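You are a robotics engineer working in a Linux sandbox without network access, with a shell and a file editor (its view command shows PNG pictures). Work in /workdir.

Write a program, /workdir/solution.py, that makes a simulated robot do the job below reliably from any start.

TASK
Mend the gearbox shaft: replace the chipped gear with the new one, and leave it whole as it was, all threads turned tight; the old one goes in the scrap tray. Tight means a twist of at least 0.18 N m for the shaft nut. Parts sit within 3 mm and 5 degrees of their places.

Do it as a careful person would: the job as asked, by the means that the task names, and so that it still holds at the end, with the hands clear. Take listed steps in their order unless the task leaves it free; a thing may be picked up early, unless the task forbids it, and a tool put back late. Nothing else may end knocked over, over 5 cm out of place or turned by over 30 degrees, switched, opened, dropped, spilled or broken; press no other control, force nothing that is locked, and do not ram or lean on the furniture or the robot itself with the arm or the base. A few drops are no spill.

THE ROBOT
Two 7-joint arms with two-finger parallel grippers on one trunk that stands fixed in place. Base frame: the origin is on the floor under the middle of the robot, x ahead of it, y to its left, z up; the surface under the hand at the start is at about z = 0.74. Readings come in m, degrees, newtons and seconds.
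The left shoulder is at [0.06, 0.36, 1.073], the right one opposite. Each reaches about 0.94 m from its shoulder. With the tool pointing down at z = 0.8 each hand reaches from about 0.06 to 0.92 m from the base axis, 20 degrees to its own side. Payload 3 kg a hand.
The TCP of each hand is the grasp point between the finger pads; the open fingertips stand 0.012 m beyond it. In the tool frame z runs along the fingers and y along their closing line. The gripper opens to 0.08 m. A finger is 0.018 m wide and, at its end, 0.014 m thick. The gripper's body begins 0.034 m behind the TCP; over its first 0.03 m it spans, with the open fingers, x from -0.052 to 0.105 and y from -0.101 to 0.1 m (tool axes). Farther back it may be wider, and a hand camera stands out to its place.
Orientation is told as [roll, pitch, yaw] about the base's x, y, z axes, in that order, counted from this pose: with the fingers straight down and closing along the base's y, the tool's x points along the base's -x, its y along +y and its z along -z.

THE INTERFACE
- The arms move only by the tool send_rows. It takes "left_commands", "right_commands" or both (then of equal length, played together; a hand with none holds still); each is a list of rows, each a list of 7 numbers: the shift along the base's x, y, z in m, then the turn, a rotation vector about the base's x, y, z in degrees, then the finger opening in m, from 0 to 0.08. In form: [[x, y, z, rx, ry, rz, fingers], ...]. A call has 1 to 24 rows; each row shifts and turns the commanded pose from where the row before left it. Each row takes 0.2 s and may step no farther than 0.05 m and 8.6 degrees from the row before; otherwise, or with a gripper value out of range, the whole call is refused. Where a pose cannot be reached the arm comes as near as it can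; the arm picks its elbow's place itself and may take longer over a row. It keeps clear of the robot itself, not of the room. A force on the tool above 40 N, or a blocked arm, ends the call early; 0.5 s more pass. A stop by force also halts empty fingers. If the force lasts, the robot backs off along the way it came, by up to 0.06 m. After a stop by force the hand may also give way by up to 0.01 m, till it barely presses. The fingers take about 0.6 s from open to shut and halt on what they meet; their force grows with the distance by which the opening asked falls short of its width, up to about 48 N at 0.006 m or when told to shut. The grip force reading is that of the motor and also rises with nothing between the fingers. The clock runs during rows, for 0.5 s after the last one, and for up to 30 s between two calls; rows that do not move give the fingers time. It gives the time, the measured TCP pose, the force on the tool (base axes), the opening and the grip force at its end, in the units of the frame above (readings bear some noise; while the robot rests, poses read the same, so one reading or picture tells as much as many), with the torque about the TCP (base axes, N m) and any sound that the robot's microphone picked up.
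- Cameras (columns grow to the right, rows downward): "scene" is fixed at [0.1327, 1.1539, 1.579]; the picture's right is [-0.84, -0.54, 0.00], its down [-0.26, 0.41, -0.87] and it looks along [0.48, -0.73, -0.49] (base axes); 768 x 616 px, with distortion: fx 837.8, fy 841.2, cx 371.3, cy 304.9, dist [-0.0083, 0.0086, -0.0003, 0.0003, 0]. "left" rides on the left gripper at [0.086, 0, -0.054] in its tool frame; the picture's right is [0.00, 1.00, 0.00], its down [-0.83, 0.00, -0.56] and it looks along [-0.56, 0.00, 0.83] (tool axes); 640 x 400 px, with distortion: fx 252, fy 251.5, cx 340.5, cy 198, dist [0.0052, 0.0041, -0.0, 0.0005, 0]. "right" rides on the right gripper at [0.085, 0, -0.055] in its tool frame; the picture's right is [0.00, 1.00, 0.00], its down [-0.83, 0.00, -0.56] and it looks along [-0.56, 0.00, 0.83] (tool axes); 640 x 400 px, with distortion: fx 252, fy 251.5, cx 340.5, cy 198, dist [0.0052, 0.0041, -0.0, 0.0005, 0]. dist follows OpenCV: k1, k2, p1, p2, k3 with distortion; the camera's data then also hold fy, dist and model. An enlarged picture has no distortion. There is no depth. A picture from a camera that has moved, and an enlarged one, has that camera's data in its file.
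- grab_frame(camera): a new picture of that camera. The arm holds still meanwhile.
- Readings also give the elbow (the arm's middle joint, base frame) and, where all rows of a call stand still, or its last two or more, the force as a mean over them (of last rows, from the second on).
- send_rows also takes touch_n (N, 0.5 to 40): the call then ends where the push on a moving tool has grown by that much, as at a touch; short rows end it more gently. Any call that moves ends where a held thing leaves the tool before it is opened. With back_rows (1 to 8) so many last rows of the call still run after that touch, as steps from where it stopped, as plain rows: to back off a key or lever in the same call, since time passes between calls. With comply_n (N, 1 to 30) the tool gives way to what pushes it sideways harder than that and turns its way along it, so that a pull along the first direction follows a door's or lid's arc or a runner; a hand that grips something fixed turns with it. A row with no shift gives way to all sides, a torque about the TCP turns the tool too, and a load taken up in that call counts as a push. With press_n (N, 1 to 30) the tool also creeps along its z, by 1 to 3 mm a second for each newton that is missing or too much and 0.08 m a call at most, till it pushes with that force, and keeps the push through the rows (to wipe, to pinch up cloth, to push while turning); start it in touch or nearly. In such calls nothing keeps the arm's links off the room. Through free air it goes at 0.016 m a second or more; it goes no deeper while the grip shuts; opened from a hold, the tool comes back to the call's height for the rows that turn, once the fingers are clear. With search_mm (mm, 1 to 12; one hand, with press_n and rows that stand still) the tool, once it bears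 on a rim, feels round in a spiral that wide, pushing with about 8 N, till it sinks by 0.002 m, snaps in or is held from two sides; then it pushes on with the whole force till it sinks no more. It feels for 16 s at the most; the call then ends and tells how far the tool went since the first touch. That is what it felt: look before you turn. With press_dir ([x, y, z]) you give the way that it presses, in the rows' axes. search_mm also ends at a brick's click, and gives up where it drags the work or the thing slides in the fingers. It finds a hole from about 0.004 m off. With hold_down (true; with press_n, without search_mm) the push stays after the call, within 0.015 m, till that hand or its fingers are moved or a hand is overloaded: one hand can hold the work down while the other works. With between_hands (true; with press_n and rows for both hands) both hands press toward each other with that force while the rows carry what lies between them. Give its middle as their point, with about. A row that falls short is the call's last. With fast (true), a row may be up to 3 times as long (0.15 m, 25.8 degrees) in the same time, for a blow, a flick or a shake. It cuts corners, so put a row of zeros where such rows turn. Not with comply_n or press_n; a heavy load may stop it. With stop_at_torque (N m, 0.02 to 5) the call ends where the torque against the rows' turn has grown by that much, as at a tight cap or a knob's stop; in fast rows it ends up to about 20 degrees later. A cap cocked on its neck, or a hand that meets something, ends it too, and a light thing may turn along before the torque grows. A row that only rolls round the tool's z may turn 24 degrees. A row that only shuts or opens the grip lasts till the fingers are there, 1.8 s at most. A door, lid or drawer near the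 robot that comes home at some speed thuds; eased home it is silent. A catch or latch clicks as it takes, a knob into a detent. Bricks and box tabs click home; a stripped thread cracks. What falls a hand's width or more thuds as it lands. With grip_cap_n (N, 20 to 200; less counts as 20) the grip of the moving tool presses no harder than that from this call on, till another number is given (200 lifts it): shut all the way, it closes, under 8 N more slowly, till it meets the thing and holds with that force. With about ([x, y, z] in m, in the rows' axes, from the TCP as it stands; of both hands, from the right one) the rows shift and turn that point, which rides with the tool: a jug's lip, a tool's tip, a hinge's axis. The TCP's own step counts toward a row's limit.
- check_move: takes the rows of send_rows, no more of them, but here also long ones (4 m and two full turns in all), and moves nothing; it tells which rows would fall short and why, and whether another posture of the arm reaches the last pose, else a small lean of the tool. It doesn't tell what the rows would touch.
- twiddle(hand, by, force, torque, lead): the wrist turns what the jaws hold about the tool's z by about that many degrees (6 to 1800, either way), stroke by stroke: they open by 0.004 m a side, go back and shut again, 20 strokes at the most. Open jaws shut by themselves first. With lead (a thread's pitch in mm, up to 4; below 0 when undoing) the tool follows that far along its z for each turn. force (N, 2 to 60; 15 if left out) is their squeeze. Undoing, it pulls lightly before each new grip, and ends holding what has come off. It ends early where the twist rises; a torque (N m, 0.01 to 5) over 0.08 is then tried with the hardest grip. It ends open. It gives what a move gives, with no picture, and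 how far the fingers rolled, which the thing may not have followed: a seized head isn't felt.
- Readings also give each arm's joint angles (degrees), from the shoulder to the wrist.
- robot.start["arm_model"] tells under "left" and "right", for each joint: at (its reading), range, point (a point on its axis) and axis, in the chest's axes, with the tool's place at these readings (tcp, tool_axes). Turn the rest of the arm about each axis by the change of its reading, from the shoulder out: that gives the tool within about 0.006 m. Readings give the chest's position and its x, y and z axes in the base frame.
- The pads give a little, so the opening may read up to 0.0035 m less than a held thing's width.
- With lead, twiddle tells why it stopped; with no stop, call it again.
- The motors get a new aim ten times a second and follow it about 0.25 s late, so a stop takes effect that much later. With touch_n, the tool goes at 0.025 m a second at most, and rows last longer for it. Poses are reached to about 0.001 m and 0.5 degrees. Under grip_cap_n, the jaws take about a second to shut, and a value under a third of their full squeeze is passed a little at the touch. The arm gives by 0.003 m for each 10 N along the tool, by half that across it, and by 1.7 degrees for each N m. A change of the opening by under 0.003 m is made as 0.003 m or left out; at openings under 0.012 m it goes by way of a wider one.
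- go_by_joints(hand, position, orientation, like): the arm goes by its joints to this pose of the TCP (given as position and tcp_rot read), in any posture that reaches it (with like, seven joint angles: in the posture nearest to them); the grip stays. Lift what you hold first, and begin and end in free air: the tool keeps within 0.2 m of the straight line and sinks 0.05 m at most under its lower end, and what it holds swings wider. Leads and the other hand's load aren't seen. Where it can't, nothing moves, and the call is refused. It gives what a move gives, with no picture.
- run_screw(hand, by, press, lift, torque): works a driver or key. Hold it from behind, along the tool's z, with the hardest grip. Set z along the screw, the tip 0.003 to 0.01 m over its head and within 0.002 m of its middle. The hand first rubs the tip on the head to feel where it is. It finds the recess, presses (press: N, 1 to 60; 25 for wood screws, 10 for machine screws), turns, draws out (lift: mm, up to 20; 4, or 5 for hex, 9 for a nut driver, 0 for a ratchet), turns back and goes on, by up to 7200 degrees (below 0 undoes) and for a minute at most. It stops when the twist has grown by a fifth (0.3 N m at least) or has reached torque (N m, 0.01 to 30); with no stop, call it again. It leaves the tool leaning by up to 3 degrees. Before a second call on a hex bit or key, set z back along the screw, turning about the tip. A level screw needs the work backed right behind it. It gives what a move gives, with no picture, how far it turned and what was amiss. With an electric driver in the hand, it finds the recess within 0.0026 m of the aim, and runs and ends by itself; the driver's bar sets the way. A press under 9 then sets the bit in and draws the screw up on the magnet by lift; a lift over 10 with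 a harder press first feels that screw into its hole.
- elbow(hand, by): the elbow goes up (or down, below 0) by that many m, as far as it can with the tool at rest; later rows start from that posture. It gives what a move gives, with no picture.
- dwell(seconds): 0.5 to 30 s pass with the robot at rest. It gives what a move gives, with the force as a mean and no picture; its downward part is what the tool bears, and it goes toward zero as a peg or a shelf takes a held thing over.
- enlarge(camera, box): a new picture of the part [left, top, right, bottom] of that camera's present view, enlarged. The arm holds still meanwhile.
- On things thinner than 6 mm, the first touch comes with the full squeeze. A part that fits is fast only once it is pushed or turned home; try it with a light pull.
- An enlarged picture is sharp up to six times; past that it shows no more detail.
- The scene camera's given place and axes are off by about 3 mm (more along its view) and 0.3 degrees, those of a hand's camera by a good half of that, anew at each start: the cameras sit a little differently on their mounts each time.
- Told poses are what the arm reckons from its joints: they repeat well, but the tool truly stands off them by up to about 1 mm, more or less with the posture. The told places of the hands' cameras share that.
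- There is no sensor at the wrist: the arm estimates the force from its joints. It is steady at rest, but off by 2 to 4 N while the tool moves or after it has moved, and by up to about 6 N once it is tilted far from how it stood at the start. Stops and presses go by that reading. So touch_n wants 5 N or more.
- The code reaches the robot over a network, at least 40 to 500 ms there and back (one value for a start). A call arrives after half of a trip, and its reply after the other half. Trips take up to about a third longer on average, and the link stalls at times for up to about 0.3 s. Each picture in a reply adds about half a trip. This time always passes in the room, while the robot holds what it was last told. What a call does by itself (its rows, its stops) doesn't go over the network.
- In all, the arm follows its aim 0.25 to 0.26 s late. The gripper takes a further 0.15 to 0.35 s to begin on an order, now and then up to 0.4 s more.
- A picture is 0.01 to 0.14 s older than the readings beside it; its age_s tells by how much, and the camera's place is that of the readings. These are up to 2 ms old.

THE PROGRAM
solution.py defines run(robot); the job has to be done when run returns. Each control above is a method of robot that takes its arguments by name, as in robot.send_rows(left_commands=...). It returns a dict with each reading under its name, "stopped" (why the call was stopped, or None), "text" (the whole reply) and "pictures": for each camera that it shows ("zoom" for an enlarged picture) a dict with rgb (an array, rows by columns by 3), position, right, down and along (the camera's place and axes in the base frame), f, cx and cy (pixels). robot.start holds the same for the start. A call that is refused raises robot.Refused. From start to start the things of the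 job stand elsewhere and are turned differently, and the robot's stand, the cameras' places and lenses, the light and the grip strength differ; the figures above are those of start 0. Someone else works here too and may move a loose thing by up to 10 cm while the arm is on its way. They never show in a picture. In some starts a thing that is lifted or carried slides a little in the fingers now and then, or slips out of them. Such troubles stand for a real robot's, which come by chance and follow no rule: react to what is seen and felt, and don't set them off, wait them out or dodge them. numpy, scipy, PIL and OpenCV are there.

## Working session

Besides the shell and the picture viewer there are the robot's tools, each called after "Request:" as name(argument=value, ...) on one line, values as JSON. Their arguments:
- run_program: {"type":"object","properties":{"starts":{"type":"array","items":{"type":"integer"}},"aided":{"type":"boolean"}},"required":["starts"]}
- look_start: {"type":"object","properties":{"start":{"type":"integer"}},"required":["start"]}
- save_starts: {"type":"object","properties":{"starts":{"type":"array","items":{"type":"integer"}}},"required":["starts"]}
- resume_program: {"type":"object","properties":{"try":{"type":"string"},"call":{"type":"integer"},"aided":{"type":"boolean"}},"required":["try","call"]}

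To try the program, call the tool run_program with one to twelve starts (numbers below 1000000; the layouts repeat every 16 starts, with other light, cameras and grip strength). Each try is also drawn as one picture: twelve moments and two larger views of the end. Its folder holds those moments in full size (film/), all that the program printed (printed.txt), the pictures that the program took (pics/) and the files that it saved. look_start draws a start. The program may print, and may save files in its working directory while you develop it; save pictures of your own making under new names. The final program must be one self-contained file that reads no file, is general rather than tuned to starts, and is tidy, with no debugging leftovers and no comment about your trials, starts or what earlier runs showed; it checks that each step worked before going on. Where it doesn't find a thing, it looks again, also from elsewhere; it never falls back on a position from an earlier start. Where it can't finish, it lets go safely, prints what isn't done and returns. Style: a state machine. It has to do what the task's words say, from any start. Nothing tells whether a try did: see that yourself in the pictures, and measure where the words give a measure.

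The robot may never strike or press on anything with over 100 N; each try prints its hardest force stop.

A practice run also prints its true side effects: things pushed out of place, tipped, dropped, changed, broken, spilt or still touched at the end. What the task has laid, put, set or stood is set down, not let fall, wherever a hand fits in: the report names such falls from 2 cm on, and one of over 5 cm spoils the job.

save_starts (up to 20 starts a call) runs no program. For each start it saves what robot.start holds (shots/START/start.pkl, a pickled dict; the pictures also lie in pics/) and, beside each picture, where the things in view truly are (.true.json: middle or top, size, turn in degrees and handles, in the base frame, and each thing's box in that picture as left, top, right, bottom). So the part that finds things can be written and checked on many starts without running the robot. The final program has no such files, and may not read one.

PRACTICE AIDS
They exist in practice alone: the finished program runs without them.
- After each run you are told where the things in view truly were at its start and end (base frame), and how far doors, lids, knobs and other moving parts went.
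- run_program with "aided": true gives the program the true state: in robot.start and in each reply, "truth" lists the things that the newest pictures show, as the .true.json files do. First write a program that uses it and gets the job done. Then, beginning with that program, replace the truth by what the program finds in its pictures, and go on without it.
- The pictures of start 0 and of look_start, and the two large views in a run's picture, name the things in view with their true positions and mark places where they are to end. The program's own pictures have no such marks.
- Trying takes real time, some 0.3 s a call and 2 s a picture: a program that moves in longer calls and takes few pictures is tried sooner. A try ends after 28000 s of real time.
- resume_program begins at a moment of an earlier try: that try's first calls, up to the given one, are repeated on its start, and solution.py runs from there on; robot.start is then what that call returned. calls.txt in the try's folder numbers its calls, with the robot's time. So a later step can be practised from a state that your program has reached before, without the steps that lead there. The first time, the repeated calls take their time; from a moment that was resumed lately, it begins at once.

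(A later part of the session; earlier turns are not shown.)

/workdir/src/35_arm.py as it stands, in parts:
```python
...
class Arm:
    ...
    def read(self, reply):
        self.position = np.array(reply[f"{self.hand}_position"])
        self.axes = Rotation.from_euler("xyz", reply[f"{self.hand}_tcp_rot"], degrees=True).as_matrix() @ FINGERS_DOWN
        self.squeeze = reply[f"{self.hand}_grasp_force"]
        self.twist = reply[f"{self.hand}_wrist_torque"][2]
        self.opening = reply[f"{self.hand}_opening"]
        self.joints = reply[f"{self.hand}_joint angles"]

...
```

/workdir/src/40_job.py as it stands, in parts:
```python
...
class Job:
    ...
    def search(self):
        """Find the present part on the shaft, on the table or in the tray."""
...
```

```bash
cd /workdir && cat src/30_kin.py src/35_arm.py
```

```text
# ---------------------------------------------------------------------------------- planning

class Kinematics:
    """One arm's joints and the room that its links take, for many poses at once."""

    def __init__(self, start, hand):
        model, chest = start["arm_model"][hand], np.array(start["chest position"])
        self.side = 1 if hand == "left" else -1
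        self.zero = np.array(model["at"])
        self.low, self.high = np.array(model["range"]).T + [[3], [-3]]
        self.low[3] = 38    # the elbow stays a little bent
        self.points = np.array(model["point"]) + chest
        self.axes = np.array(model["axis"]) / norm(np.array(model["axis"]))[:, None]
        self.tcp, self.tool = np.array(model["tcp"]) + chest, np.array(model["tool_axes"]).T
        self.shoulder = self.points[0]
        self.links, self.centres, self.radii = (np.array(column) for column in zip(*self.hull()))

    def hull(self):
        """Balls that cover forearm, wrist and gripper body: link, centre, radius."""
        wrist, along = self.points[5], self.tool[:, 2]
        inward = -self.side * self.axes[5]
        back = self.axes[4] * np.sign(self.axes[4] @ (self.points[3] - wrist))
        last = self.tcp - 0.207 * along
        balls = [(3, self.points[3], 0.1), (5, wrist, 0.055), (5, (wrist + last) / 2, 0.055),
                 (5, last + 0.012 * along, 0.052), (5, last - 0.035 * along, 0.052)]
        balls += [(4, wrist + a * inward + b * back, r) for a, b, r in (
            (0.05, 0, 0.056), (0.08, 0, 0.053), (0.085, 0.05, 0.04), (0.08, 0.1, 0.036),
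            (0.06, 0.15, 0.04), (0.02, 0.2, 0.06), (0, 0.26, 0.06))]
        body = [((0, 0, -0.125), 0.046), ((0, 0, -0.155), 0.046), ((0, 0.07, -0.125), 0.024),
                ((0, -0.07, -0.125), 0.024), ((0.093, 0, -0.064), 0.021), ((0.06, 0, -0.078), 0.012),
                ((-0.039, 0, -0.066), 0.019), ((-0.039, 0, -0.085), 0.019)]
        body += [((0, y, -0.053), 0.0195) for y in np.linspace(-0.085, 0.085, 9)]
        body += [((0, y, -0.08), 0.025) for y in np.linspace(-0.08, 0.08, 7)]
        return balls + [(6, self.tcp + self.tool @ centre, r) for centre, r in body]

    def bearing(self, position):
        return bearing_of(position - self.shoulder)

    def reach(self, position):
        return norm((position - self.shoulder)[..., :2])

    def frames(self, joints):
        """How each link is turned and shifted from where the model has it."""
        turns, shifts = [np.tile(np.eye(3), (len(joints), 1, 1))], [np.zeros((len(joints), 3))]
        for point, axis, angle in zip(self.points, self.axes, (joints - self.zero).T):
            step = turn(axis, angle)
            shifts.append(shifts[-1] + np.einsum("nij,nj->ni", turns[-1], point - step @ point))
            turns.append(turns[-1] @ step)
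        return np.stack(turns[1:], 1), np.stack(shifts[1:], 1)

    def solve(self, positions, attitudes, joints):
        """Postures near the given ones for these poses, and which poses are reached."""
        for _ in range(25):
            turns, shifts = self.frames(joints)
            tcp = turns[:, 6] @ self.tcp + shifts[:, 6]
            twist = Rotation.from_matrix(attitudes @ (turns[:, 6] @ self.tool).transpose(0, 2, 1)).as_rotvec()
            error = np.c_[positions - tcp, 0.2 * twist]
            axes = np.einsum("nkij,kj->nki", turns, self.axes)
            levers = tcp[:, None] - np.einsum("nkij,kj->nki", turns, self.points) - shifts
            jacobian = np.concatenate([np.cross(axes, levers), 0.2 * axes], 2)
            for _ in range(2):
                damped = jacobian.transpose(0, 2, 1) @ jacobian + 1e-4 * np.eye(6)
                step = np.degrees(jacobian @ np.linalg.solve(damped, error[..., None]))[..., 0]
                at_end = (joints <= self.low) & (step < 0) | (joints >= self.high) & (step > 0)
                jacobian = jacobian * ~at_end[..., None]
            step *= 15 / np.maximum(abs(step).max(1, keepdims=True), 15)
            joints = np.clip(joints + step, self.low, self.high)
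        return joints, norm(error) < 0.0005

    def room(self, positions, azimuths, tilts, opening, posts):
        """For each pose, the least gap to the posts (x, y, radius, top); -1 where it is out of reach."""
        attitudes, bearings = attitude(azimuths, tilts), self.bearing(positions)
        seeds = np.tile([0.0, 60, 0, 80, 0, 20, 0], (len(positions), 1))
        seeds[:, 0], seeds[:, 6] = -self.side * bearings, self.side * (azimuths - bearings) - 180
        fingers = np.array([(0, side * (opening / 2 + out), z, r) for side in (1, -1) for out, z, r in (
            (0.006, 0.003, 0.01), (0.01, -0.012, 0.012), (0.014, -0.026, 0.014))])
        gap = self.gap(positions[:, None] + fingers[:, :3] @ attitudes.transpose(0, 2, 1), fingers[:, 3], posts)
        joints, reached = self.solve(positions, attitudes, seeds)
        # The arm eases its last joint away from its end by swinging the elbow, so allow for both.
        eased = joints + np.clip(-152 - joints[:, 6:], 0, 25) * [0.2, 0, -0.5, 0, -0.9, 0, 1]
        for posture in joints, self.solve(positions, attitudes, eased)[0]:
            turns, shifts = self.frames(posture)
            balls = np.einsum("nkij,kj->nki", turns[:, self.links], self.centres) + shifts[:, self.links]
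            gap = np.minimum(gap, self.gap(balls, self.radii, posts))
            gap = np.minimum(gap, (balls[..., 2] - self.radii - TABLE)[:, self.links < 6].min(1))
        return np.where(reached, gap, -1.0)

    @staticmethod
    def gap(balls, radii, posts):
        least = np.full(len(balls), 1.0)
        for x, y, radius, top in posts:
            aside = np.maximum(np.hypot(balls[..., 0] - x, balls[..., 1] - y) - radius, 0)
            least = np.minimum(least, (np.hypot(aside, np.maximum(balls[..., 2] - top, 0)) - radii).min(1))
        return least


# ------------------------------------------------------------------------------------ moving

class Setback(Exception):
    """A step did not work."""


class Arm:
    """One arm with its camera. Its aim is a position, an azimuth and a tilt; see attitude()."""
    CRUISE = TABLE + 0.2    # what the hand holds passes over the shaft
    SWING = 35.0            # keeps the tilted tool out of line with the forearm

    def __init__(self, robot, hand):
        self.robot, self.hand = robot, hand
        self.model = Kinematics(robot.start, hand)
        self.side = self.model.side
        self.read(robot.start)
        self.aim, self.aim_axes = self.position, self.axes
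        self.azimuth, self.tilt, self.jaws = 180.0 * self.side, 0.0, 0.08
        self.lens = View(robot.start["pictures"][hand])
        self.mount = self.axes.T @ (self.lens.eye - self.position), self.axes.T @ self.lens.axes
        self.mount_error = np.zeros(3)
        self.home = at_height(self.model.shoulder + 0.63 * heading(5.0 * self.side), TABLE + 0.36)

    def read(self, reply):
        self.position = np.array(reply[f"{self.hand}_position"])
        self.axes = Rotation.from_euler("xyz", reply[f"{self.hand}_tcp_rot"], degrees=True).as_matrix() @ FINGERS_DOWN
        self.squeeze = reply[f"{self.hand}_grasp_force"]
        self.twist = reply[f"{self.hand}_wrist_torque"][2]
        self.opening = reply[f"{self.hand}_opening"]
        self.joints = reply[f"{self.hand}_joint angles"]

    def follow(self, path, **options):
        """Play waypoints (position, azimuth, tilt, jaws), one a row. False if the robot stopped short."""
        for first in range(0, len(path), 24):
            rows, leg = [], path[first:first + 24]
            for position, azimuth, tilt, jaws in leg:
                axes = attitude(azimuth, tilt)
                rotation = Rotation.from_matrix(axes @ self.aim_axes.T).as_rotvec(degrees=True)
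                rows.append([float(v) for v in (*(position - self.aim), *rotation, min(jaws, 0.08))])
                self.aim, self.aim_axes = position, axes
            reply = self.robot.send_rows(**{f"{self.hand}_commands": rows}, **options)
            self.read(reply)
            _, self.azimuth, self.tilt, self.jaws = leg[-1]
            if reply["stopped"] or "out of reach" in reply["text"]:
                self.take_stand(leg[len(leg) // 2][1])
                return False
        return True

    def take_stand(self, rough_azimuth):
        """Count the next row from where the tool has really got to."""
        self.aim = self.position
        if self.askew():
            self.azimuth = rough_azimuth + wrap(bearing_of(self.axes[:, 0]) - rough_azimuth)
            self.tilt, self.aim_axes = np.degrees(np.arcsin(self.axes[2, 0])), self.axes

    def askew(self):
        return np.abs(self.axes - self.aim_axes).max() > 0.017

    def arc(self, start, end, step=0.035):
        """The waypoints from one to another, on an arc about the shoulder."""
        first, last = (np.r_[self.model.bearing(p), self.model.reach(p), p[2], a, t] for p, a, t, _ in (start, end))
        count = int(max(norm(end[0] - start[0]) / step, norm((last - first)[3:]) / 7)) + 1
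        return [(at_height(self.model.shoulder + reach * heading(bearing), z), azimuth, tilt, end[3])
                for bearing, reach, z, azimuth, tilt in np.linspace(first, last, count + 1)[1:]]

    @property
    def waypoint(self):
        return self.aim, self.azimuth, self.tilt, self.jaws

    def move(self, position=None, azimuth=None, tilt=None, jaws=None, step=0.035, **options):
        goal = [now if new is None else new for now, new in zip(self.waypoint, (position, azimuth, tilt, jaws))]
        return self.follow(self.arc(self.waypoint, goal, step), **options)

    def to_height(self, z, **options):
        return self.move(at_height(self.aim, z), **options)

    def travel(self, position, azimuth, tilt, jaws=None):
        """Rise clear of everything and go to the position, or to cruising height above it."""
        goal = at_height(position, max(position[2], self.CRUISE))
        if self.aim[2] < self.CRUISE - 0.015 and not self.to_height(self.CRUISE):
            raise Setback("the hand could not rise")
        for _ in range(2):
            if tilt > self.tilt + 5 and abs(azimuth - self.azimuth) > 100:     # it would lean backward on the way
                self.move(azimuth=azimuth + 60 * np.sign(self.azimuth - azimuth))
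            if self.move(goal, azimuth, tilt, jaws) and abs(self.joints[2]) < 100:
                return self.settle(goal, 0.0025)
            self.unwind()
        raise Setback("the arm stopped on its way")

    def unwind(self):
        """Go home by the joints, into the plain posture."""
        self.to_height(self.home[2])
        like = [-5.0 * self.side, 13.0, 0.0, 100.0, 0.0, 67.0, -135.0]
        self.read(self.robot.go_by_joints(hand=self.hand, position=self.home.tolist(), like=like,
                                          orientation=[0.0, 0.0, -130.0 * self.side]))
        self.take_stand(50.0 * self.side)

    def feel_down(self, z, force=8, step=0.003):
        """Sink to the height or until something holds the tool up; returns how far above it that is."""
        stop = None
        while not self.to_height(z, step=step, touch_n=force):
            if self.position[2] < z + 0.006 or stop is not None and stop - self.position[2] < 0.001:
                break
            stop = self.position[2]
        return self.position[2] - z

    def settle(self, place, tolerance=0.0008):
        """In free air, take out what the tool still stands off the place."""
        azimuth, tilt = self.azimuth, self.tilt
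        if norm(place - self.position) > tolerance or self.askew():
            self.take_stand(azimuth)
            self.move(place, azimuth, tilt)

    def is_held_back(self, shift):
        """Try a small shift, there and back, to feel whether what the hand holds is caught."""
        before = self.position
        self.move(self.aim + shift)
        went = (self.position - before) @ shift / (shift @ shift)
        self.move(self.aim - shift)
        return went < 0.7

    def let_go(self, jaws):
        """Open the fingers, after taking off any push up or down."""
        easy = at_height(self.aim, self.position[2])
        self.follow([(easy, self.azimuth, self.tilt, opening) for opening in (self.jaws, jaws)])

    def roll(self, angle, rise, jaws):
        """Waypoints that set the jaws and then turn the upright tool about itself."""
        shares = np.linspace(0, 1, int(abs(angle) / 22) + 2)
        return [(self.aim + share * rise * UP, self.azimuth + share * angle, 0.0, jaws) for share in shares]

    def facing(self, point, swing=SWING):
        """The azimuth at that swing from the line between the shoulder and the point."""
        return self.model.bearing(point) + swing * self.side

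    def rest(self):
        if norm(self.aim - self.home) > 0.01:
            self.travel(self.home, 50.0 * self.side, 0.0)

    def overlook(self, point):
        """Bring the camera high above a point of the table; it looks straight down at all but the nearest."""
        bearing, distance = self.model.bearing(point), self.model.reach(point)
        reach = np.interp(distance, (0.55, 0.72, 0.82), (0.63, 0.68, 0.78))
        tilt = np.interp(distance, (0.4, 0.72), (0.0, 34.0))
        place = at_height(self.model.shoulder + reach * heading(bearing), TABLE + 0.32)
        self.travel(place, self.facing(point, 10), tilt, 0.08)

    def frame(self):
        self.lens = View(self.robot.grab_frame(camera=self.hand)["pictures"][self.hand], self.axes @ self.mount_error)
        return self.lens

    def look(self, centre, radius):
        """An enlarged picture of a level circle."""
        lens = copy.copy(self.lens)
        lens.eye, lens.axes = self.position + self.axes @ (self.mount[0] + self.mount_error), self.axes @ self.mount[1]
        pixels = lens.project(centre + radius * heading(np.arange(0, 360, 15.0)))
        low = np.clip(pixels.min(0), 0, lens.size - 60)
        high = np.clip(pixels.max(0), low + 50, lens.size)
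        reply = self.robot.enlarge(camera=self.hand, box=[int(v) for v in (*low, *high)])
        return View(reply["pictures"]["zoom"], self.axes @ self.mount_error, lens.gain)
```

```bash
cd /workdir && cat src/20_view.py src/22_fit.py src/24_table.py; cat dev/hooks.py; cat build.sh
```

```text
# ------------------------------------------------------------------------------------ seeing

class View:
    """A picture with its camera. The colour cast is taken out, by the table's blue unless a gain is given."""

    def __init__(self, picture, shift=0.0, gain=None):
        self.rgb = picture["rgb"].astype(np.float32)
        self.size = np.array(self.rgb.shape[1::-1])
        self.eye = np.array(picture["position"]) + shift
        self.axes = np.array([picture["right"], picture["down"], picture["along"]]).T
        self.focus = np.array([picture["f"], picture.get("fy", picture["f"])])
        self.middle = np.array([picture["cx"], picture["cy"]])
        self.bend = picture.get("dist", (0.0, 0.0))[:2]
        self.gain = self.balance() if gain is None else gain
        self.rgb *= self.gain

    def balance(self):
        rgb, seen = self.sample(grid(*WORKSPACE, 0.005, TABLE))
        rgb = rgb[seen] if seen.sum() > 100 else self.rgb.reshape(-1, 3)
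        blue = tones(rgb)[:, BLUE]
        return np.float32(TABLE_COLOUR) / (1 + np.median(rgb[blue > np.percentile(blue, 90) - 0.04], axis=0))

    def project(self, points):
        local = (points - self.eye) @ self.axes
        flat = local[..., :2] / np.maximum(local[..., 2:], 1e-3)
        r2 = np.minimum((flat ** 2).sum(-1, keepdims=True), 4.0)
        return self.middle + self.focus * flat * (1 + self.bend[0] * r2 + self.bend[1] * r2 ** 2)

    def onto(self, point, z):
        """Where the line of sight through the point has that height."""
        return self.eye + (point - self.eye) * (z - self.eye[2]) / (point[..., 2:] - self.eye[2])

    def sample(self, points):
        """Colours at a grid of points, and which of the points are in the picture."""
        pixels = self.project(points).astype(np.float32)
        seen = ((pixels >= 1) & (pixels <= self.size - 2)).all(-1)
        return cv2.remap(self.rgb, pixels, None, cv2.INTER_LINEAR, borderMode=cv2.BORDER_REPLICATE), seen

    def plan(self, points):
        """Tones at a grid of points, zero outside the picture."""
        rgb, seen = self.sample(points)
        return tones(rgb) * seen[..., None]


def circles(centre, radii, step=10.0):
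    """Points of level circles; the angle runs along the first index, the radius along the second."""
    return centre + heading(np.arange(0, 360, step))[:, None] * np.array(radii)[:, None]


def grid(low, high, step, z):
    """Points of a level plane; x runs along the first index, y along the second."""
    x, y = np.meshgrid(np.arange(low[0], high[0], step), np.arange(low[1], high[1], step), indexing="ij")
    return np.stack([x, y, np.full_like(x, z)], -1)


def tones(rgb):
    """How red, brassy, blue and light each pixel is."""
    r, g, b = np.moveaxis((rgb + 3) / (rgb.sum(-1, keepdims=True) + 9), -1, 0)
    return np.stack([r - g, g - b, b - r, 0.25 * np.log(rgb.mean(-1) + 10)], -1)


@dataclass
class Sighting:
    """Where the middle of a part's top was seen, its turn, and the share of its rims that showed."""
    top: np.ndarray
    yaw: float = 0.0
    lean: float = 0.0       # about the line between the fingers that hold it
    support: float = 0.0
    weakest: float = 0.0    # the same share for the rim that showed least


def outline(rims, top, yaw, lean, eye):
    """Points round each rim as seen from the eye, and their outward normals; lean is a rotation matrix."""
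    points, normals = [], []
    for rim in rims:
        angles = np.arange(56) * 180 / (rim.teeth or 28)
        skew = wrap(angles, 60) * rim.hexagon
        radius = rim.radius / np.cos(np.radians(skew)) - 0.00277 * bool(rim.teeth) * (np.arange(56) % 2)
        normal = heading(yaw + angles - skew)
        point = heading(yaw + angles) * radius[:, None] - rim.below * UP
        wall_shows = rim.wall * ((eye - top - point) * normal).sum(-1) > 0
        points.append(point - abs(rim.wall) * wall_shows[:, None] * UP)
        normals.append(normal)
    return top + np.array(points) @ lean.T, np.array(normals)


def match_outline(view, rims, top, span, yaws, hinge, avoid):
    """The best place for the rims within a span of the given top, at its height."""
    step = 0.0005
    inner, outer = int(span / step), int(0.05 / step)
    half = (inner + outer) * step
    plane = grid(top - half, top + half + step / 2, step, top[2])
    centres = plane[outer:-outer, outer:-outer]
    rgb, seen = view.sample(plane)
    plan = cv2.GaussianBlur(tones(rgb), (0, 0), 1.2)
    slope = np.stack(np.gradient(plan, axis=(0, 1)), -1) * seen[..., None, None]
    slope = np.concatenate([slope, np.take_along_axis(slope, norm(slope).argmax(2)[..., None, None], 2)], 2)
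    slope = np.moveaxis(slope / (norm(slope)[..., None] + 0.008), 2, 0).copy()
    best = Sighting(top, support=-1.0)
    for yaw, lean in itertools.product(yaws, (0.0, -4.0, 4.0, -8.0, 8.0) if np.any(hinge) else (0.0,)):
        points, normals = outline(rims, top, yaw, turn(hinge, lean), view.eye)
        cells = np.clip(np.rint((view.onto(points, top[2]) - top)[..., :2] / step).astype(int) + outer, 0, 2 * outer)
        score = np.zeros((2 * inner + 1, 2 * inner + 1))
        for rim, rim_cells, rim_normals in zip(rims, cells[:, ::2], normals[:, ::2]):
            for (i, j), normal in zip(rim_cells, rim_normals):
                rise = slope[rim.tone, i:i + 2 * inner + 1, j:j + 2 * inner + 1] @ np.float32(normal[:2])
                score += rise * rim.sign if rim.sign else abs(rise)
        for place in avoid:
            score[norm(centres - view.onto(place, top[2])) < 0.02] = 0
        if score.max() > best.support:
            best = Sighting(centres.reshape(-1, 3)[score.argmax()], yaw, lean, score.max())
    return best


def edge_marks(view, rims, points, normals, reach):
    """The sharpest fitting edge within reach of each point, and whether it is a distinct one."""
    offsets = np.arange(-reach - 0.0004, reach + 0.00041, 0.00005)
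    marks, distinct = [], []
    for rim, point, normal in zip(rims, points, normals):
        rgb, seen = view.sample(point[:, None] + offsets[:, None] * normal[:, None])
        rise = ndimage.gaussian_filter1d(tones(rgb), 3, axis=1, order=1)[:, 8:-8]
        rise = np.dstack([rise, abs(rise).max(2)])[..., rim.tone]
        rise = rise * rim.sign if rim.sign else abs(rise)
        marks.append(point + offsets[8 + rise.argmax(1), None] * normal)
        distinct.append((rise.max(1) > 0.003) & seen.all(1))
    return np.array(marks), np.array(distinct)


def refine_outline(view, rims, found, hinge):
    """Fit the rims closely to the edges in the picture."""
    def placed(state):
        yaw = state[3] if rims[-1].hexagon else found.yaw
        points, normals = outline(rims, state[:3], yaw, turn(hinge, state[4]), view.eye)
        return points + normals * state[5] * spread, normals

    def misses(state, marks, distinct, before):
        points, normals = placed(state)
        gaps = ((view.onto(marks, points[..., 2:]) - points) * normals).sum(-1)
        return np.r_[1000 * (gaps * distinct).ravel(), 0.03 * (state - before) / scales]

    spread, scales = np.array([[[rim.spread]] for rim in rims]), np.array([0.001, 0.001, 0.001, 1, 1, 0.0002])
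    state = np.r_[found.top, found.yaw, found.lean, 0.0]
    for reach in (0.0012, 0.0008, 0.0006):
        marks, distinct = edge_marks(view, rims, *placed(state), reach)
        result = optimize.least_squares(misses, state, args=(marks, distinct, state), loss="cauchy",
                                        f_scale=250 * reach, x_scale=scales, max_nfev=30)
        state = result.x
    shown = (distinct & (abs(result.fun[:distinct.size]).reshape(distinct.shape) < 0.3)).mean(1)
    return Sighting(state[:3], state[3], state[4], shown.mean(), shown.min())


def fit_outline(view, rims, top, span=0.01, heights=(0.0,), yaw=None, hinge=(0, 0, 0), avoid=()):
    """Find a part near the given top, at about one of the heights from it. It is level, or leans about the hinge."""
    repeats = 6 if rims[-1].hexagon else rims[-1].teeth
    yaws = np.arange(8) * 45 / repeats if repeats else [0.0]
    matches = [match_outline(view, rims, top + height * UP, span, yaws if yaw is None else [yaw], hinge, avoid)
               for height in heights]
    return max((refine_outline(view, rims, found, hinge) for found in matches), key=lambda seen: seen.support)


def is_red(plan):
    return (plan[..., RED] > 0.1) & (plan[..., BRASS] < 0.2 * plan[..., RED])


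def is_orange(plan):
    return (plan[..., RED] > 0.08) & (plan[..., BRASS] > 0.25 * plan[..., RED])


def is_rusty(view, top):
    """Whether a gear has the chipped gear's brown face."""
    return np.median(view.plan(circles(top, (0.0145, 0.0235)))[..., RED]) > 0.035


def wears_ring(view, top):
    """Whether the synchro ring is on a gear; some of its brass shows even in glare."""
    return np.median(view.plan(circles(top, np.linspace(0.019, 0.025, 13)))[..., BRASS].max(1)) > 0.1


def hub_yaw(view, top):
    """The turn of the hub, from its three dark keys."""
    rgb, _ = view.sample(circles(top - 0.003 * UP, np.linspace(0.0218, 0.0235, 5), 0.5))
    light = tones(rgb)[..., LIGHT].mean(1)
    dip = ndimage.uniform_filter1d(light, 60, mode="wrap") - ndimage.uniform_filter1d(light, 29, mode="wrap")
    return 0.5 * dip.reshape(3, -1).sum(0).argmax()


def patches(mask):
    """The connected parts of a mask, the largest first."""
    labels, _ = ndimage.label(ndimage.binary_opening(ndimage.binary_closing(mask, iterations=2)))
    return [labels == label for label in 1 + np.argsort(-np.bincount(labels.ravel())[1:])[:6]]


def corners_of(points):
    """The smallest rectangle round level points."""
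    return np.c_[cv2.boxPoints(cv2.minAreaRect(np.float32(points[:, :2]))), np.full(4, points[0, 2])]


def find_plate(view, shaft):
    """The corners of the shaft's orange foot plate, if the picture shows it."""
    points = grid(shaft - 0.08, shaft + 0.08, 0.002, TABLE + 0.008)
    cells = is_orange(view.plan(points)) & (norm((points - shaft)[..., :2]) < 0.08)
    return corners_of(points[cells]) if cells.sum() > 300 else None


def find_tray(view, near):
    """The corners of the red tray's rim, if the picture shows it."""
    points = grid(near - 0.4, near + 0.4, 0.002, TABLE + 0.03)
    for cells in patches(is_red(view.plan(points))):
        corners = corners_of(points[cells])
        if cells.sum() > 1500 and all(0.1 < side < 0.17 for side in norm(np.diff(corners, axis=0))):
            return corners
    return None


def find_stray(view, table, near, width, posts):
    """The outline's corners of a thing of that width, on the table or in the tray, that is none of the posts."""
    points = grid(near - 0.13, near + 0.13, 0.001, TABLE + width / 2)
    plan = view.plan(points)
    blue = plan[..., BLUE] >= min(0.09, plan[..., BLUE].max())
    ground = blue & (plan[..., LIGHT] > np.median(plan[blue, LIGHT]) - 0.2) | is_red(plan) & (plan[..., RED] > 0.22)
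    known = np.uint8(table.margin(view.onto(points, TABLE)) < 0.005)
    for x, y, radius, top in posts:
        ends = (view.onto(np.array([[x, y, TABLE], [x, y, top]]), points[0, 0, 2]) - points[0, 0]) / 0.001
        cv2.line(known, *ends[:, 1::-1].astype(int).tolist(), 1, int(2200 * radius) + 8)
    for cells in patches(~ground & (known == 0)):
        corners = corners_of(points[cells])
        short, long = sorted(norm(np.diff(corners[:3], axis=0)))
        whole, is_ring = abs(points[cells] - near)[:, :2].max() < 0.125, np.median(plan[cells, BRASS]) > 0.14
        if whole and not is_ring and 0.85 < long / width < 1.3 and short > 0.005:
            return corners
    return None


class Table:
    """A plan of the table top, from several pictures."""
    STEP = 0.005

    def __init__(self, views):
        self.points = grid(*WORKSPACE, self.STEP, TABLE)
        plans = np.array([view.plan(self.points) for view in views])
        blue = (plans[..., BLUE] > 0.1) & (plans[..., LIGHT] > 1.03)
        labels, _ = ndimage.label(ndimage.binary_opening(blue.sum(0) >= 2, iterations=2))
        self.bare = labels == np.bincount(labels[labels > 0], minlength=2)[1:].argmax() + 1
        self.glimpsed = (plans[..., BLUE] > 0.1).any(0)
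        self.orange = is_orange(plans).sum(0) / np.maximum(plans.any(-1).sum(0), 1)

    def plates(self):
        """The likeliest places of the shaft's orange foot plate."""
        near, wide = (ndimage.uniform_filter(self.bare * 1.0, n) * n * n for n in (27, 39))
        score = ndimage.uniform_filter(self.orange, 23) * (wide - near)
        for _ in range(3):
            best = self.points.reshape(-1, 3)[score.argmax()]
            score[norm(self.points - best) < 0.08] = 0
            yield best

    def clear(self, outline):
        """Take a thing off the plan that is known by itself, and with it what it hid in some of the pictures."""
        cells = np.int32(np.rint((outline - self.points[0, 0])[:, 1::-1] / self.STEP))
        away = ndimage.distance_transform_edt(cv2.fillConvexPoly(np.ones(self.bare.shape), cells, 0)) * self.STEP
        self.bare |= (away < 0.011) | (away < 0.04) & self.glimpsed

    def is_open(self, places):
        """Whether a part may lie there: on the table, and not where something large is, such as the leaflet."""
        return self.extent(self.extent(~self.bare, self.points) < 0.045, places) > 0.045

    def loose_thing(self):
        """The place of the largest thing on the plan that may be a part."""
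        return self.points.reshape(-1, 3)[(self.extent(~self.bare & self.is_open(self.points), self.points)).argmax()]

    def block(self, centre, radius):
        self.bare &= norm((self.points - centre)[..., :2]) > radius

    def extent(self, cells, places):
        """How far those cells of the plan extend round each of the places."""
        index = (places - self.points[0, 0]).reshape(-1, 3)[:, :2].T / self.STEP
        extents = ndimage.map_coordinates(ndimage.distance_transform_edt(cells) * self.STEP, index, order=1)
        return extents.reshape(places.shape[:-1])

    def margin(self, places):
        return self.extent(self.bare, places)

    def posts(self):
        """What else stands on the table, such as the leaflet, taken to rise steeply from its outline."""
        hidden = ~self.bare & np.maximum.accumulate(self.bare, axis=0)
        depth = ndimage.distance_transform_edt(hidden)[::3, ::3] * self.STEP
        edge = (depth > 0.006) & (depth < 0.13)
        return [(x, y, 0.008, TABLE + 2.2 * d) for (x, y, _), d in zip(self.points[::3, ::3][edge], depth[edge])]




# ======================= development hooks =======================
import time as _time
np.set_printoptions(precision=4, suppress=True, linewidth=200)
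_T = {}; _clock = [0.0]; _n = [0]; _p = [0, 0]; _log = open('log.txt', 'w')
def LOG(*a): print(f'[{_n[0]} {_clock[0]:.0f}]', *a, file=_log, flush=True)
class _Spy:
    def __init__(s, r): s.r = r; s.start = r.start; s.Refused = r.Refused; s.truth(r.start)
    def truth(s, o):
        for t in o.get('truth') or []:
            if 'centre' in t and not (t['name'] in ('synchro hub', 'brass synchro ring') and .78 < t['centre'][2] < .81 and t['tilt'] == 0 and 'large gear' in _T and np.hypot(*(np.array(t['centre']) - _T['large gear']['centre'])[:2]) < .005):
                _T[t['name'].replace('black ', '')] = dict(t, n=_n[0])
    def __getattr__(s, name):
        def call(**k):
            o = getattr(s.r, name)(**k); _n[0] += 1; _clock[0] = o.get('clock', _clock[0])
            if name in ('enlarge', 'grab_frame'): s.truth(o); _p[0] += 1; _p[1] = _p[0]
            for h in ('left', 'right'):
                if h + '_commands' in k or k.get('hand') == h:
                    extra = [l[:130] for l in o['text'].split('\n') if not l.startswith(('left_', 'right_', 'chest', 'clock')) and 'joints allow' not in l and 'stops so far' not in l]
                    rows = np.array(k.get(h + '_commands', [[0] * 7]))
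                    LOG('   .', h[0], len(rows), 'd', (rows[:, :3].sum(0) * 1000).round(1), rows[:, 5].sum().round(), 'p', np.array(o[h + '_position']), 'f', o[h + '_ft_force'], 'tz', o[h + '_wrist_torque'][2], 'o', o[h + '_opening'], o[h + '_grasp_force'], 'q', np.round(o[h + '_joint angles']).astype(int), *(['!!'] + extra if extra else []))
            return o
        return call
_fit = fit_outline
_J = [None, None]
def fit_outline(view, rims, top, *a, **k):
    s = _fit(view, rims, top, *a, **k); name = _J[0].part.name if _J[0].part else 'ball bearing'; t = _T.get(name); e = ''
    if t and t['n'] == _n[0]: e = f"ERR {((s.top - [*t['centre'][:2], t['foot_top_z'][1]]) * 1000).round(1)} yaw {t['yaw']} tilt {t['tilt']}"
    LOG(f' fit #{_p[1]}', name, s.top, 'moved', ((s.top - top) * 1000).round(1), f'yaw {s.yaw:.1f} lean {s.lean:.1f} sup {s.support:.2f}/{s.weakest:.2f}', e)
    with open('fits.txt', 'a') as f: print(repr(dict(k=_p[1], name=name, eye=view.eye.tolist(), top=top.tolist(), a=[np.array(x).tolist() for x in a], truth=t if t and t['n'] == _n[0] else None, state=_J[1], held=bool(_J[0].held))), file=f)
    return s
def _wrap(name):
    f = getattr(Job, name)
    def g(self, *a, **k):
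        _J[:] = self, name; LOG('STATE', name, self.part.name if self.part else '')
        if name not in ('choose', 'survey'): _dump(self, name)
        try: return f(self, *a, **k)
        except Setback as e: LOG('SETBACK', e); raise
        finally:
            if name == 'sight': LOG(' shaft', self.shaft, 'mount', self.main.mount_error * 1000, self.main.hand)
    setattr(Job, name, g)
for _s in "survey sight choose search unscrew pull_off park scrap fetch drag lay_flat slide_on press screw recover give_up finish".split(): _wrap(_s)
_run = run
def run(robot):
    t = _time.time()
    try: (_resume if _RESUME else _run)(_Spy(robot))
    finally: print(f'calls {_n[0]} sim {_clock[0]:.0f} real {_time.time() - t:.0f}')
import pickle as _pk, io as _io, zlib as _zl, base64 as _b64
class _P(_pk.Pickler):
    def persistent_id(s, o):
        if isinstance(o, _Spy): return 'robot'
        if isinstance(o, type) and globals().get(o.__name__) is o and o.__name__ != 'Rotation': return o.__name__
class _U(_pk.Unpickler):
    def persistent_load(s, k): return s.robot if k == 'robot' else globals()[k]
def _dump(job, name):
    for a in job.arms: a.lens = copy.copy(a.lens); a.lens.rgb = None
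    b = _io.BytesIO(); _P(b).dump(job.__dict__)
    with open('states.txt', 'a') as f: print(_n[0], name, job.part.name.replace(' ', '_') if job.part else '-', _b64.b64encode(_zl.compress(b.getvalue())).decode(), file=f)
_RESUME = []
def _load(robot, line):
    n, name, _, blob = line.split()
    u = _U(_io.BytesIO(_zl.decompress(_b64.b64decode(blob)))); u.robot = robot
    return int(n), name, u.load()
def _resume(robot):
    (n, name, old), act = min(((_load(robot, l), act) for l, act in _RESUME), key=lambda o: sum(norm(a.position - robot.start[a.hand + '_position']) + norm(a.model.zero - robot.start['arm_model'][a.hand]['at']) * 0 if 'arm_model' in robot.start else norm(a.position - robot.start[a.hand + '_position']) for a in o[0][2]['arms']))
    _n[0] = n
    init = Arm.__init__; Arm.__init__ = lambda *a: None
    job = Job(robot); Arm.__init__ = init
    job.__dict__.update(old); fresh = {p.name: p for p in make_parts() + [make_ring()]}
    if len(job.parts) > 7: fresh['small gear'].looks['flat'] = fresh['small gear'].looks.pop('bare')
    for p in job.parts:
        for k, v in fresh[p.name].__dict__.items():
            if k not in p.__dict__ or k in ('width', 'height', 'seat', 'tips', 'looks'): setattr(p, k, v)
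    if len(job.parts) > 7: job.ring = job.parts[3]
    if not hasattr(job.table, 'glimpsed'): job.table.glimpsed = job.table.bare
    if job.plate is None: job.plate = np.array([at_height(job.shaft[:2] + d, .748) for d in ((-.049, -.059), (.049, -.059), (.049, .059), (-.049, .059))])
    for a in job.arms:
        a.read(robot.start)
        if not hasattr(a, 'home'): a.home = at_height(a.model.shoulder + 0.58 * heading(18.0 * a.side), TABLE + 0.36); a.lens.gain = 1.0
    box = dict(job=job, name=name); exec(act, globals(), box)
    Job.survey = lambda self: box['name']
    job.run()
def stop_at(state, part=None):
    f = getattr(Job, state)
    setattr(Job, state, lambda self: None if part is None or part in self.part.name else f(self))
#!/bin/bash
cd /workdir; cat src/*.py > solution.py; for f in "$@"; do cat dev/$f.py >> solution.py; done; python dev/lint.py; python -m py_compile solution.py && wc -l solution.py
```

```bash
cd /workdir && ls runs | tail -30; ls dev; cat dev/lg.sh; dev/lg.sh 43.53003 181 215 220
```

```text
038_start31010
038_start31011
038_start31012
039_start31002
040_start42013
040_start42014
040_start42015
040_start42016
040_start42017
040_start42018
040_start42019
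040_start42020
040_start42021
040_start42022
040_start42025
040_start42026
041_start42019
042_start42013
043_start53000
043_start53001
043_start53003
043_start53004
043_start53005
043_start53007
043_start53011
043_start53013
043_start53015
043_start53017
043_start53021
043_start53027
audit.py
common.py
confuse.py
dist.py
dsim.py
e1.py
e2.py
e3.py
e4.py
e5.py
ed.py
ev.sh
face.py
fitstat.py
gmap.py
hooks.py
inhand.py
inject.py
kin.py
lg.sh
lib.py
lint.py
lot.py
model.py
mont.py
nutrim.py
ontable.py
plan2.py
plate.py
pv.py
qs.py
ring2.py
ringtone.py
rs.py
rs.sh
sb.sh
slips.py
sol_first_ok.py
stray.py
sup.py
t1.py
x1.py
#!/bin/bash
# lg.sh RUN : short log ; lg.sh RUN a b : full log of calls a..b
IFS=. read a b <<< "$1"; d=$(ls -d /workdir/runs/$(printf %03d $a)_start${b:-*} | head -1)
if [ -z "$2" ]; then grep -vE "^\[[0-9 ]*\]    \. [^!]*$|STATE choose" $d/log.txt | sed -E 's/\] +fit/] fit/; s/ +/ /g; s/ f \[.*!!/ !!/' | cut -c1-190
else awk -v a=$2 -v b=$3 '{n=substr($1,2)+0} n>=a&&n<=b' $d/log.txt | grep -v "STATE choose" | sed -E 's/ +/ /g; s/, / /g' | cut -c1-${4:-220}; fi
[181 428] . l 1 d [0. 0. 0.] 0.0 p [0.7955 0.0137 0.7612] f [-2.4 1.5 0.4] tz -0.19 o 0.0585 48.6 q [ 48 70 -31 76 -11 7 -119]
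[181 428] STATE slide_on new gear
[182 432] . l 10 d [-28.6 153.9 178.5] 15.0 p [0.7668 0.1682 0.9397] f [-2.1 0.3 -2.4] tz -0.1 o 0.0585 48.5 q [ 56 41 -44 108 -14 10 -120]
[183 433] . l 2 d [ 0. 0. -9.5] 0.0 p [0.7665 0.1673 0.9302] f [-1.3 0.4 -1.6] tz 0.03 o 0.0585 48.8 q [ 56 42 -44 108 -14 9 -120]
[184 433] fit #32 new gear [0.7702 0.1683 0.9336] moved [-0. -0.4 2.7] yaw 8.0 lean 0.0 sup 0.96/0.93 
[185 435] . l 1 d [0.2 1.3 0. ] 0.0 p [0.7669 0.1688 0.9306] f [-1.6 0.3 -2.0] tz -0.02 o 0.0585 48.6 q [ 56 42 -44 108 -14 9 -120]
[186 441] . l 24 d [ 0. 0. -70.3] 0.0 p [0.7667 0.1674 0.8609] f [-3.0 -2.7 1.0] tz -0.07 o 0.0575 44.6 q [ 54 50 -42 106 -13 4 -116]
[187 445] . l 15 d [ 0. 0. -43.9] 0.0 p [0.7665 0.1671 0.8244] f [-0.5 -2.8 -1.9] tz -0.05 o 0.0575 44.3 q [ 53 55 -41 104 -10 1 -115] !! stopped in row 15 (left hand): the force on the tool changed by as much as was ask
[188 447] . l 3 d [ 0. 0. -8.1] 0.0 p [0.7665 0.1672 0.8241] f [-2.2 -3.9 -1.5] tz -0.08 o 0.0575 44.7 q [ 53 55 -41 104 -10 1 -115] !! stopped in row 3 (left hand): the force on the tool changed by as much as was asked;
[189 452] . l 21 d [ 0. 0. 103.8] 0.0 p [0.767 0.1689 0.9269] f [-2.5 0.7 -2.0] tz -0.28 o 0.0575 44.7 q [ 55 42 -44 107 -15 9 -119]
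[190 452] fit #33 new gear [0.7712 0.1701 0.9298] moved [ 0.4 0.2 -0.5] yaw 1.6 lean 0.0 sup 0.96/0.91 
[191 454] . l 1 d [-0.7 -0.5 0. ] 0.0 p [0.7665 0.1684 0.927 ] f [-2.5 0.7 -2.8] tz -0.32 o 0.0575 44.2 q [ 55 42 -44 108 -15 9 -119]
[192 460] . l 24 d [ 0. -0. -70.2] 0.0 p [0.7662 0.1674 0.8568] f [0.2 -3.3 -0.4] tz -0.02 o 0.0575 44.3 q [ 54 51 -42 106 -11 3 -117]
[193 464] . l 14 d [ 0. 0. -40.9] 0.0 p [0.7664 0.1671 0.8243] f [0.0 -3.8 -0.5] tz -0.04 o 0.0575 44.5 q [ 53 55 -41 104 -11 1 -115] !! stopped in row 14 (left hand): the force on the tool changed by as much as was aske
[194 465] . l 3 d [-0. 0. -7.5] 0.0 p [0.7664 0.1671 0.8243] f [-0.2 -3.7 -0.5] tz -0.06 o 0.0575 44.8 q [ 53 55 -41 104 -11 1 -115] !! stopped in row 3 (left hand): the force on the tool changed by as much as was asked;
[195 471] . l 21 d [ -0. 0. 104.1] 0.0 p [0.766 0.1687 0.9285] f [-1.0 0.9 -2.5] tz -0.23 o 0.0575 44.7 q [ 55 41 -44 108 -15 9 -118]
[196 471] fit #34 new gear [0.77 0.1699 0.9315] moved [-0.1 0. 0.1] yaw 1.6 lean 0.0 sup 0.96/0.93 
[197 473] . l 1 d [ 0.4 -0.3 0. ] 0.0 p [0.7667 0.168 0.9289] f [-0.8 0.9 -2.1] tz -0.22 o 0.0575 44.4 q [ 55 42 -43 107 -15 9 -118]
[198 478] . l 24 d [ 0. 0. -70.6] 0.0 p [0.7663 0.1674 0.8599] f [-0.7 -2.6 -0.5] tz -0.11 o 0.0575 44.7 q [ 54 50 -42 106 -12 3 -116]
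[199 482] . l 14 d [ 0. 0. -41.2] 0.0 p [0.7665 0.1672 0.8241] f [-3.0 -1.9 -1.7] tz -0.19 o 0.0575 44.5 q [ 53 55 -41 104 -12 1 -114] !! stopped in row 14 (left hand): the force on the tool changed by as much as was ask
[200 484] . l 3 d [ 0. 0. -7.4] 0.0 p [0.7665 0.1672 0.8241] f [-2.0 -0.8 -2.1] tz -0.23 o 0.0575 44.4 q [ 53 55 -41 104 -12 1 -114] !! stopped in row 3 (left hand): the force on the tool changed by as much as was asked;
[201 489] . l 21 d [ 0. 0. 104.2] 0.0 p [0.7665 0.1681 0.9288] f [-1.8 0.3 -2.9] tz -0.34 o 0.0575 44.1 q [ 55 41 -43 107 -16 9 -117]
[202 489] fit #35 new gear [0.7704 0.1691 0.9321] moved [-0.2 -0.2 0.3] yaw 1.6 lean 0.0 sup 0.97/0.95 
[203 491] . l 1 d [0.1 0.5 0. ] 0.0 p [0.7663 0.168 0.9291] f [-2.1 0.2 -3.2] tz -0.3 o 0.0575 44.7 q [ 55 41 -43 107 -16 9 -117]
[204 497] . l 24 d [ 0. 0. -70.7] 0.0 p [0.7664 0.1674 0.8598] f [-2.1 -2.1 -0.6] tz -0.13 o 0.0575 44.6 q [ 54 50 -42 106 -13 3 -115]
[205 500] . l 14 d [ 0. 0. -41.2] 0.0 p [0.7663 0.1672 0.8307] f [-0.5 -2.5 -2.5] tz -0.19 o 0.0575 44.5 q [ 53 54 -41 104 -13 2 -113] !! stopped in row 12 (left hand): the force on the tool changed by as much as was ask
[206 502] . l 5 d [ 0. -0. -14.3] 0.0 p [0.7662 0.1672 0.824 ] f [-1.3 -2.8 -0.8] tz -0.08 o 0.0575 44.6 q [ 53 55 -41 104 -13 1 -113] !! stopped in row 5 (left hand): the force on the tool changed by as much as was aske
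[207 504] . l 3 d [ 0. 0. -7.6] 0.0 p [0.7662 0.1672 0.824 ] f [-1.2 -3.6 -0.5] tz -0.09 o 0.0575 44.7 q [ 53 55 -41 104 -13 1 -113] !! stopped in row 3 (left hand): the force on the tool changed by as much as was asked;
[207 504] SETBACK the new gear does not go onto the shaft
[207 504] STATE recover new gear
[208 505] . l 1 d [0. 0. 0.] 0.0 p [0.7662 0.1672 0.824 ] f [-3.0 -3.9 0.0] tz -0.11 o 0.0575 44.3 q [ 52 55 -41 104 -13 1 -113]
[209 511] . l 24 d [ 0. 0. 116.] 0.0 p [0.7668 0.1694 0.9389] f [-2.8 1.3 -3.1] tz -0.3 o 0.0575 44.5 q [ 54 40 -43 107 -18 10 -117]
[210 515] . l 8 d [ -45.2 -142.4 -146. ] -12.0 p [0.7216 0.0261 0.7922] f [-1.8 1.6 -2.8] tz -0.2 o 0.0575 44.4 q [ 61 60 -39 99 -17 1 -108]
[211 515] fit #36 new gear [0.7261 0.0263 0.7956] moved [ 0.5 -0.1 0. ] yaw 3.2 lean 0.0 sup 0.94/0.88 
[212 519] . l 11 d [ 0. 0. -41.] 0.0 p [0.722 0.0265 0.7627] f [-1.0 -0.6 -2.8] tz -0.07 o 0.0575 44.2 q [ 61 64 -39 97 -16 0 -106] !! stopped in row 11 (left hand): the force on the tool changed by as much as was asked;
[213 520] . l 3 d [ 0. -0. -9.8] 0.0 p [0.7221 0.0264 0.7626] f [-3.1 0.8 -0.2] tz -0.19 o 0.0575 44.5 q [ 61 64 -39 97 -17 0 -106] !! stopped in row 3 (left hand): the force on the tool changed by as much as was asked; 
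[214 522] . l 2 d [0. 0. 0.] 0.0 p [0.7221 0.0263 0.7626] f [-2.8 0.3 1.1] tz -0.2 o 0.0801 0.1 q [ 61 64 -39 97 -17 0 -106]
[215 524] . l 6 d [ -0. -0. 177.4] 0.0 p [0.7215 0.0265 0.94 ] f [-2.3 0.5 0.6] tz -0.22 o 0.0801 0.0 q [ 63 40 -40 105 -21 12 -115]
[215 524] STATE fetch new gear
```

```bash
cd /workdir && cat > dev/gaps.py <<'E'
import re,glob,sys,collections,numpy as np
seat={'shaft nut':.161+.0105,'ball bearing':.147+.0115,'synchro hub':.135,'small gear':.120,'synchro ring':.120,'spacer':.098,'new gear':.0837}
res=collections.defaultdict(list)
for d in sorted(glob.glob('runs/0[34]*_start*')):
    if int(d[5:8])<33: continue
    try: L=open(d+'/log.txt').read().split('\n')
    except: continue
    part=None;z=None;off=None;last=None;mv=None
    def flush():
        global off,last
        if part and off is not None and last is not None: res[part].append((round((last-off-.74-seat[part])*1000,1),round(last,4),mv,d[5:]))
        off=last=None
    for l in L:
        m=re.search(r'STATE (\w+) ?(.*)',l)
        if m:
            flush(); part=m[2] if m[1]=='slide_on' else None; continue
        m=re.search(r' \. \w \d+ d \[([^\]]*)\].* p \[([^\]]*)\]',l)
        if m:
            z=float(m[2].split()[2]); dz=float(m[1].split()[2])
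            if part and off is not None and dz<-1: last=z
            continue
        m=re.search(r'fit #\d+ [a-z ]+ \[([^\]]*)\] moved \[([^\]]*)\]',l)
        if m and part:
            flush(); off=z-float(m[1].split()[2]); mv=float(m[2].split()[2])
for p,v in res.items():
    g=np.array([x[0] for x in v]); print(p,len(g),'pct',np.percentile(g,[0,5,25,50,75,90]).round(1))
    print('   big:',[(x[0],x[1],x[2],x[3][:3]+'.'+x[3][9:]) for x in sorted(v) if x[0]>1.3][:45])
E
python dev/gaps.py
```

```text
new gear 87 pct [-0.7 -0.5  0.1  0.5  2.8  3.4]
   big: [(1.4, 0.8233, 1.1, '043.53007'), (1.7, 0.8238, 0.8, '037.2006'), (2.3, 0.8234, -0.2, '043.53003'), (2.4, 0.8238, -1.1, '043.53003'), (2.7, 0.8287, -1.0, '043.53003'), (2.8, 0.8233, 2.4, '043.53003'), (2.8, 0.8287, 0.1, '043.53003'), (2.9, 0.8232, -0.1, '043.53003'), (2.9, 0.8235, 0.5, '043.53003'), (2.9, 0.8238, -0.4, '043.53003'), (2.9, 0.8239, -0.7, '043.53003'), (3.1, 0.8238, 2.3, '043.53003'), (3.2, 0.8234, 2.7, '043.53003'), (3.2, 0.8235, 0.0, '043.53003'), (3.2, 0.8242, -0.5, '043.53003'), (3.2, 0.8243, -0.1, '043.53003'), (3.2, 0.8244, -0.5, '043.53003'), (3.3, 0.8244, -0.1, '043.53003'), (3.4, 0.8241, 0.1, '043.53003'), (3.5, 0.8243, -0.5, '043.53003'), (3.6, 0.824, 0.3, '043.53003'), (3.7, 0.824, -1.1, '043.53003'), (3.8, 0.8241, 2.7, '043.53003'), (3.8, 0.8288, -4.5, '043.53003'), (3.9, 0.8243, 2.5, '043.53003'), (5.2, 0.8244, 0.9, '043.53003'), (8.3, 0.8288, 2.4, '043.53003'), (75.3, 0.8954, 2.8, '043.53003')]
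spacer 59 pct [-1.6 -1.2 -0.8 -0.4 -0.1  0.3]
   big: [(1.9, 0.8431, -0.2, '040.42018')]
small gear 59 pct [-2.2 -1.  -0.2  0.1  0.6  0.9]
   big: [(1.6, 0.8547, 1.6, '043.53003')]
synchro ring 1 pct [0.6 0.6 0.6 0.6 0.6 0.6]
   big: []
synchro hub 59 pct [-1.  -0.7 -0.4  0.   0.3  0.5]
   big: [(1.8, 0.8806, -3.9, '038.31001')]
ball bearing 59 pct [-1.2 -0.8 -0.4 -0.1 -0.   0.4]
   big: []
shaft nut 59 pct [-1.5 -1.2 -0.8 -0.4 -0.2  0. ]
   big: [(4.3, 0.9165, 1.0, '036.105')]
```

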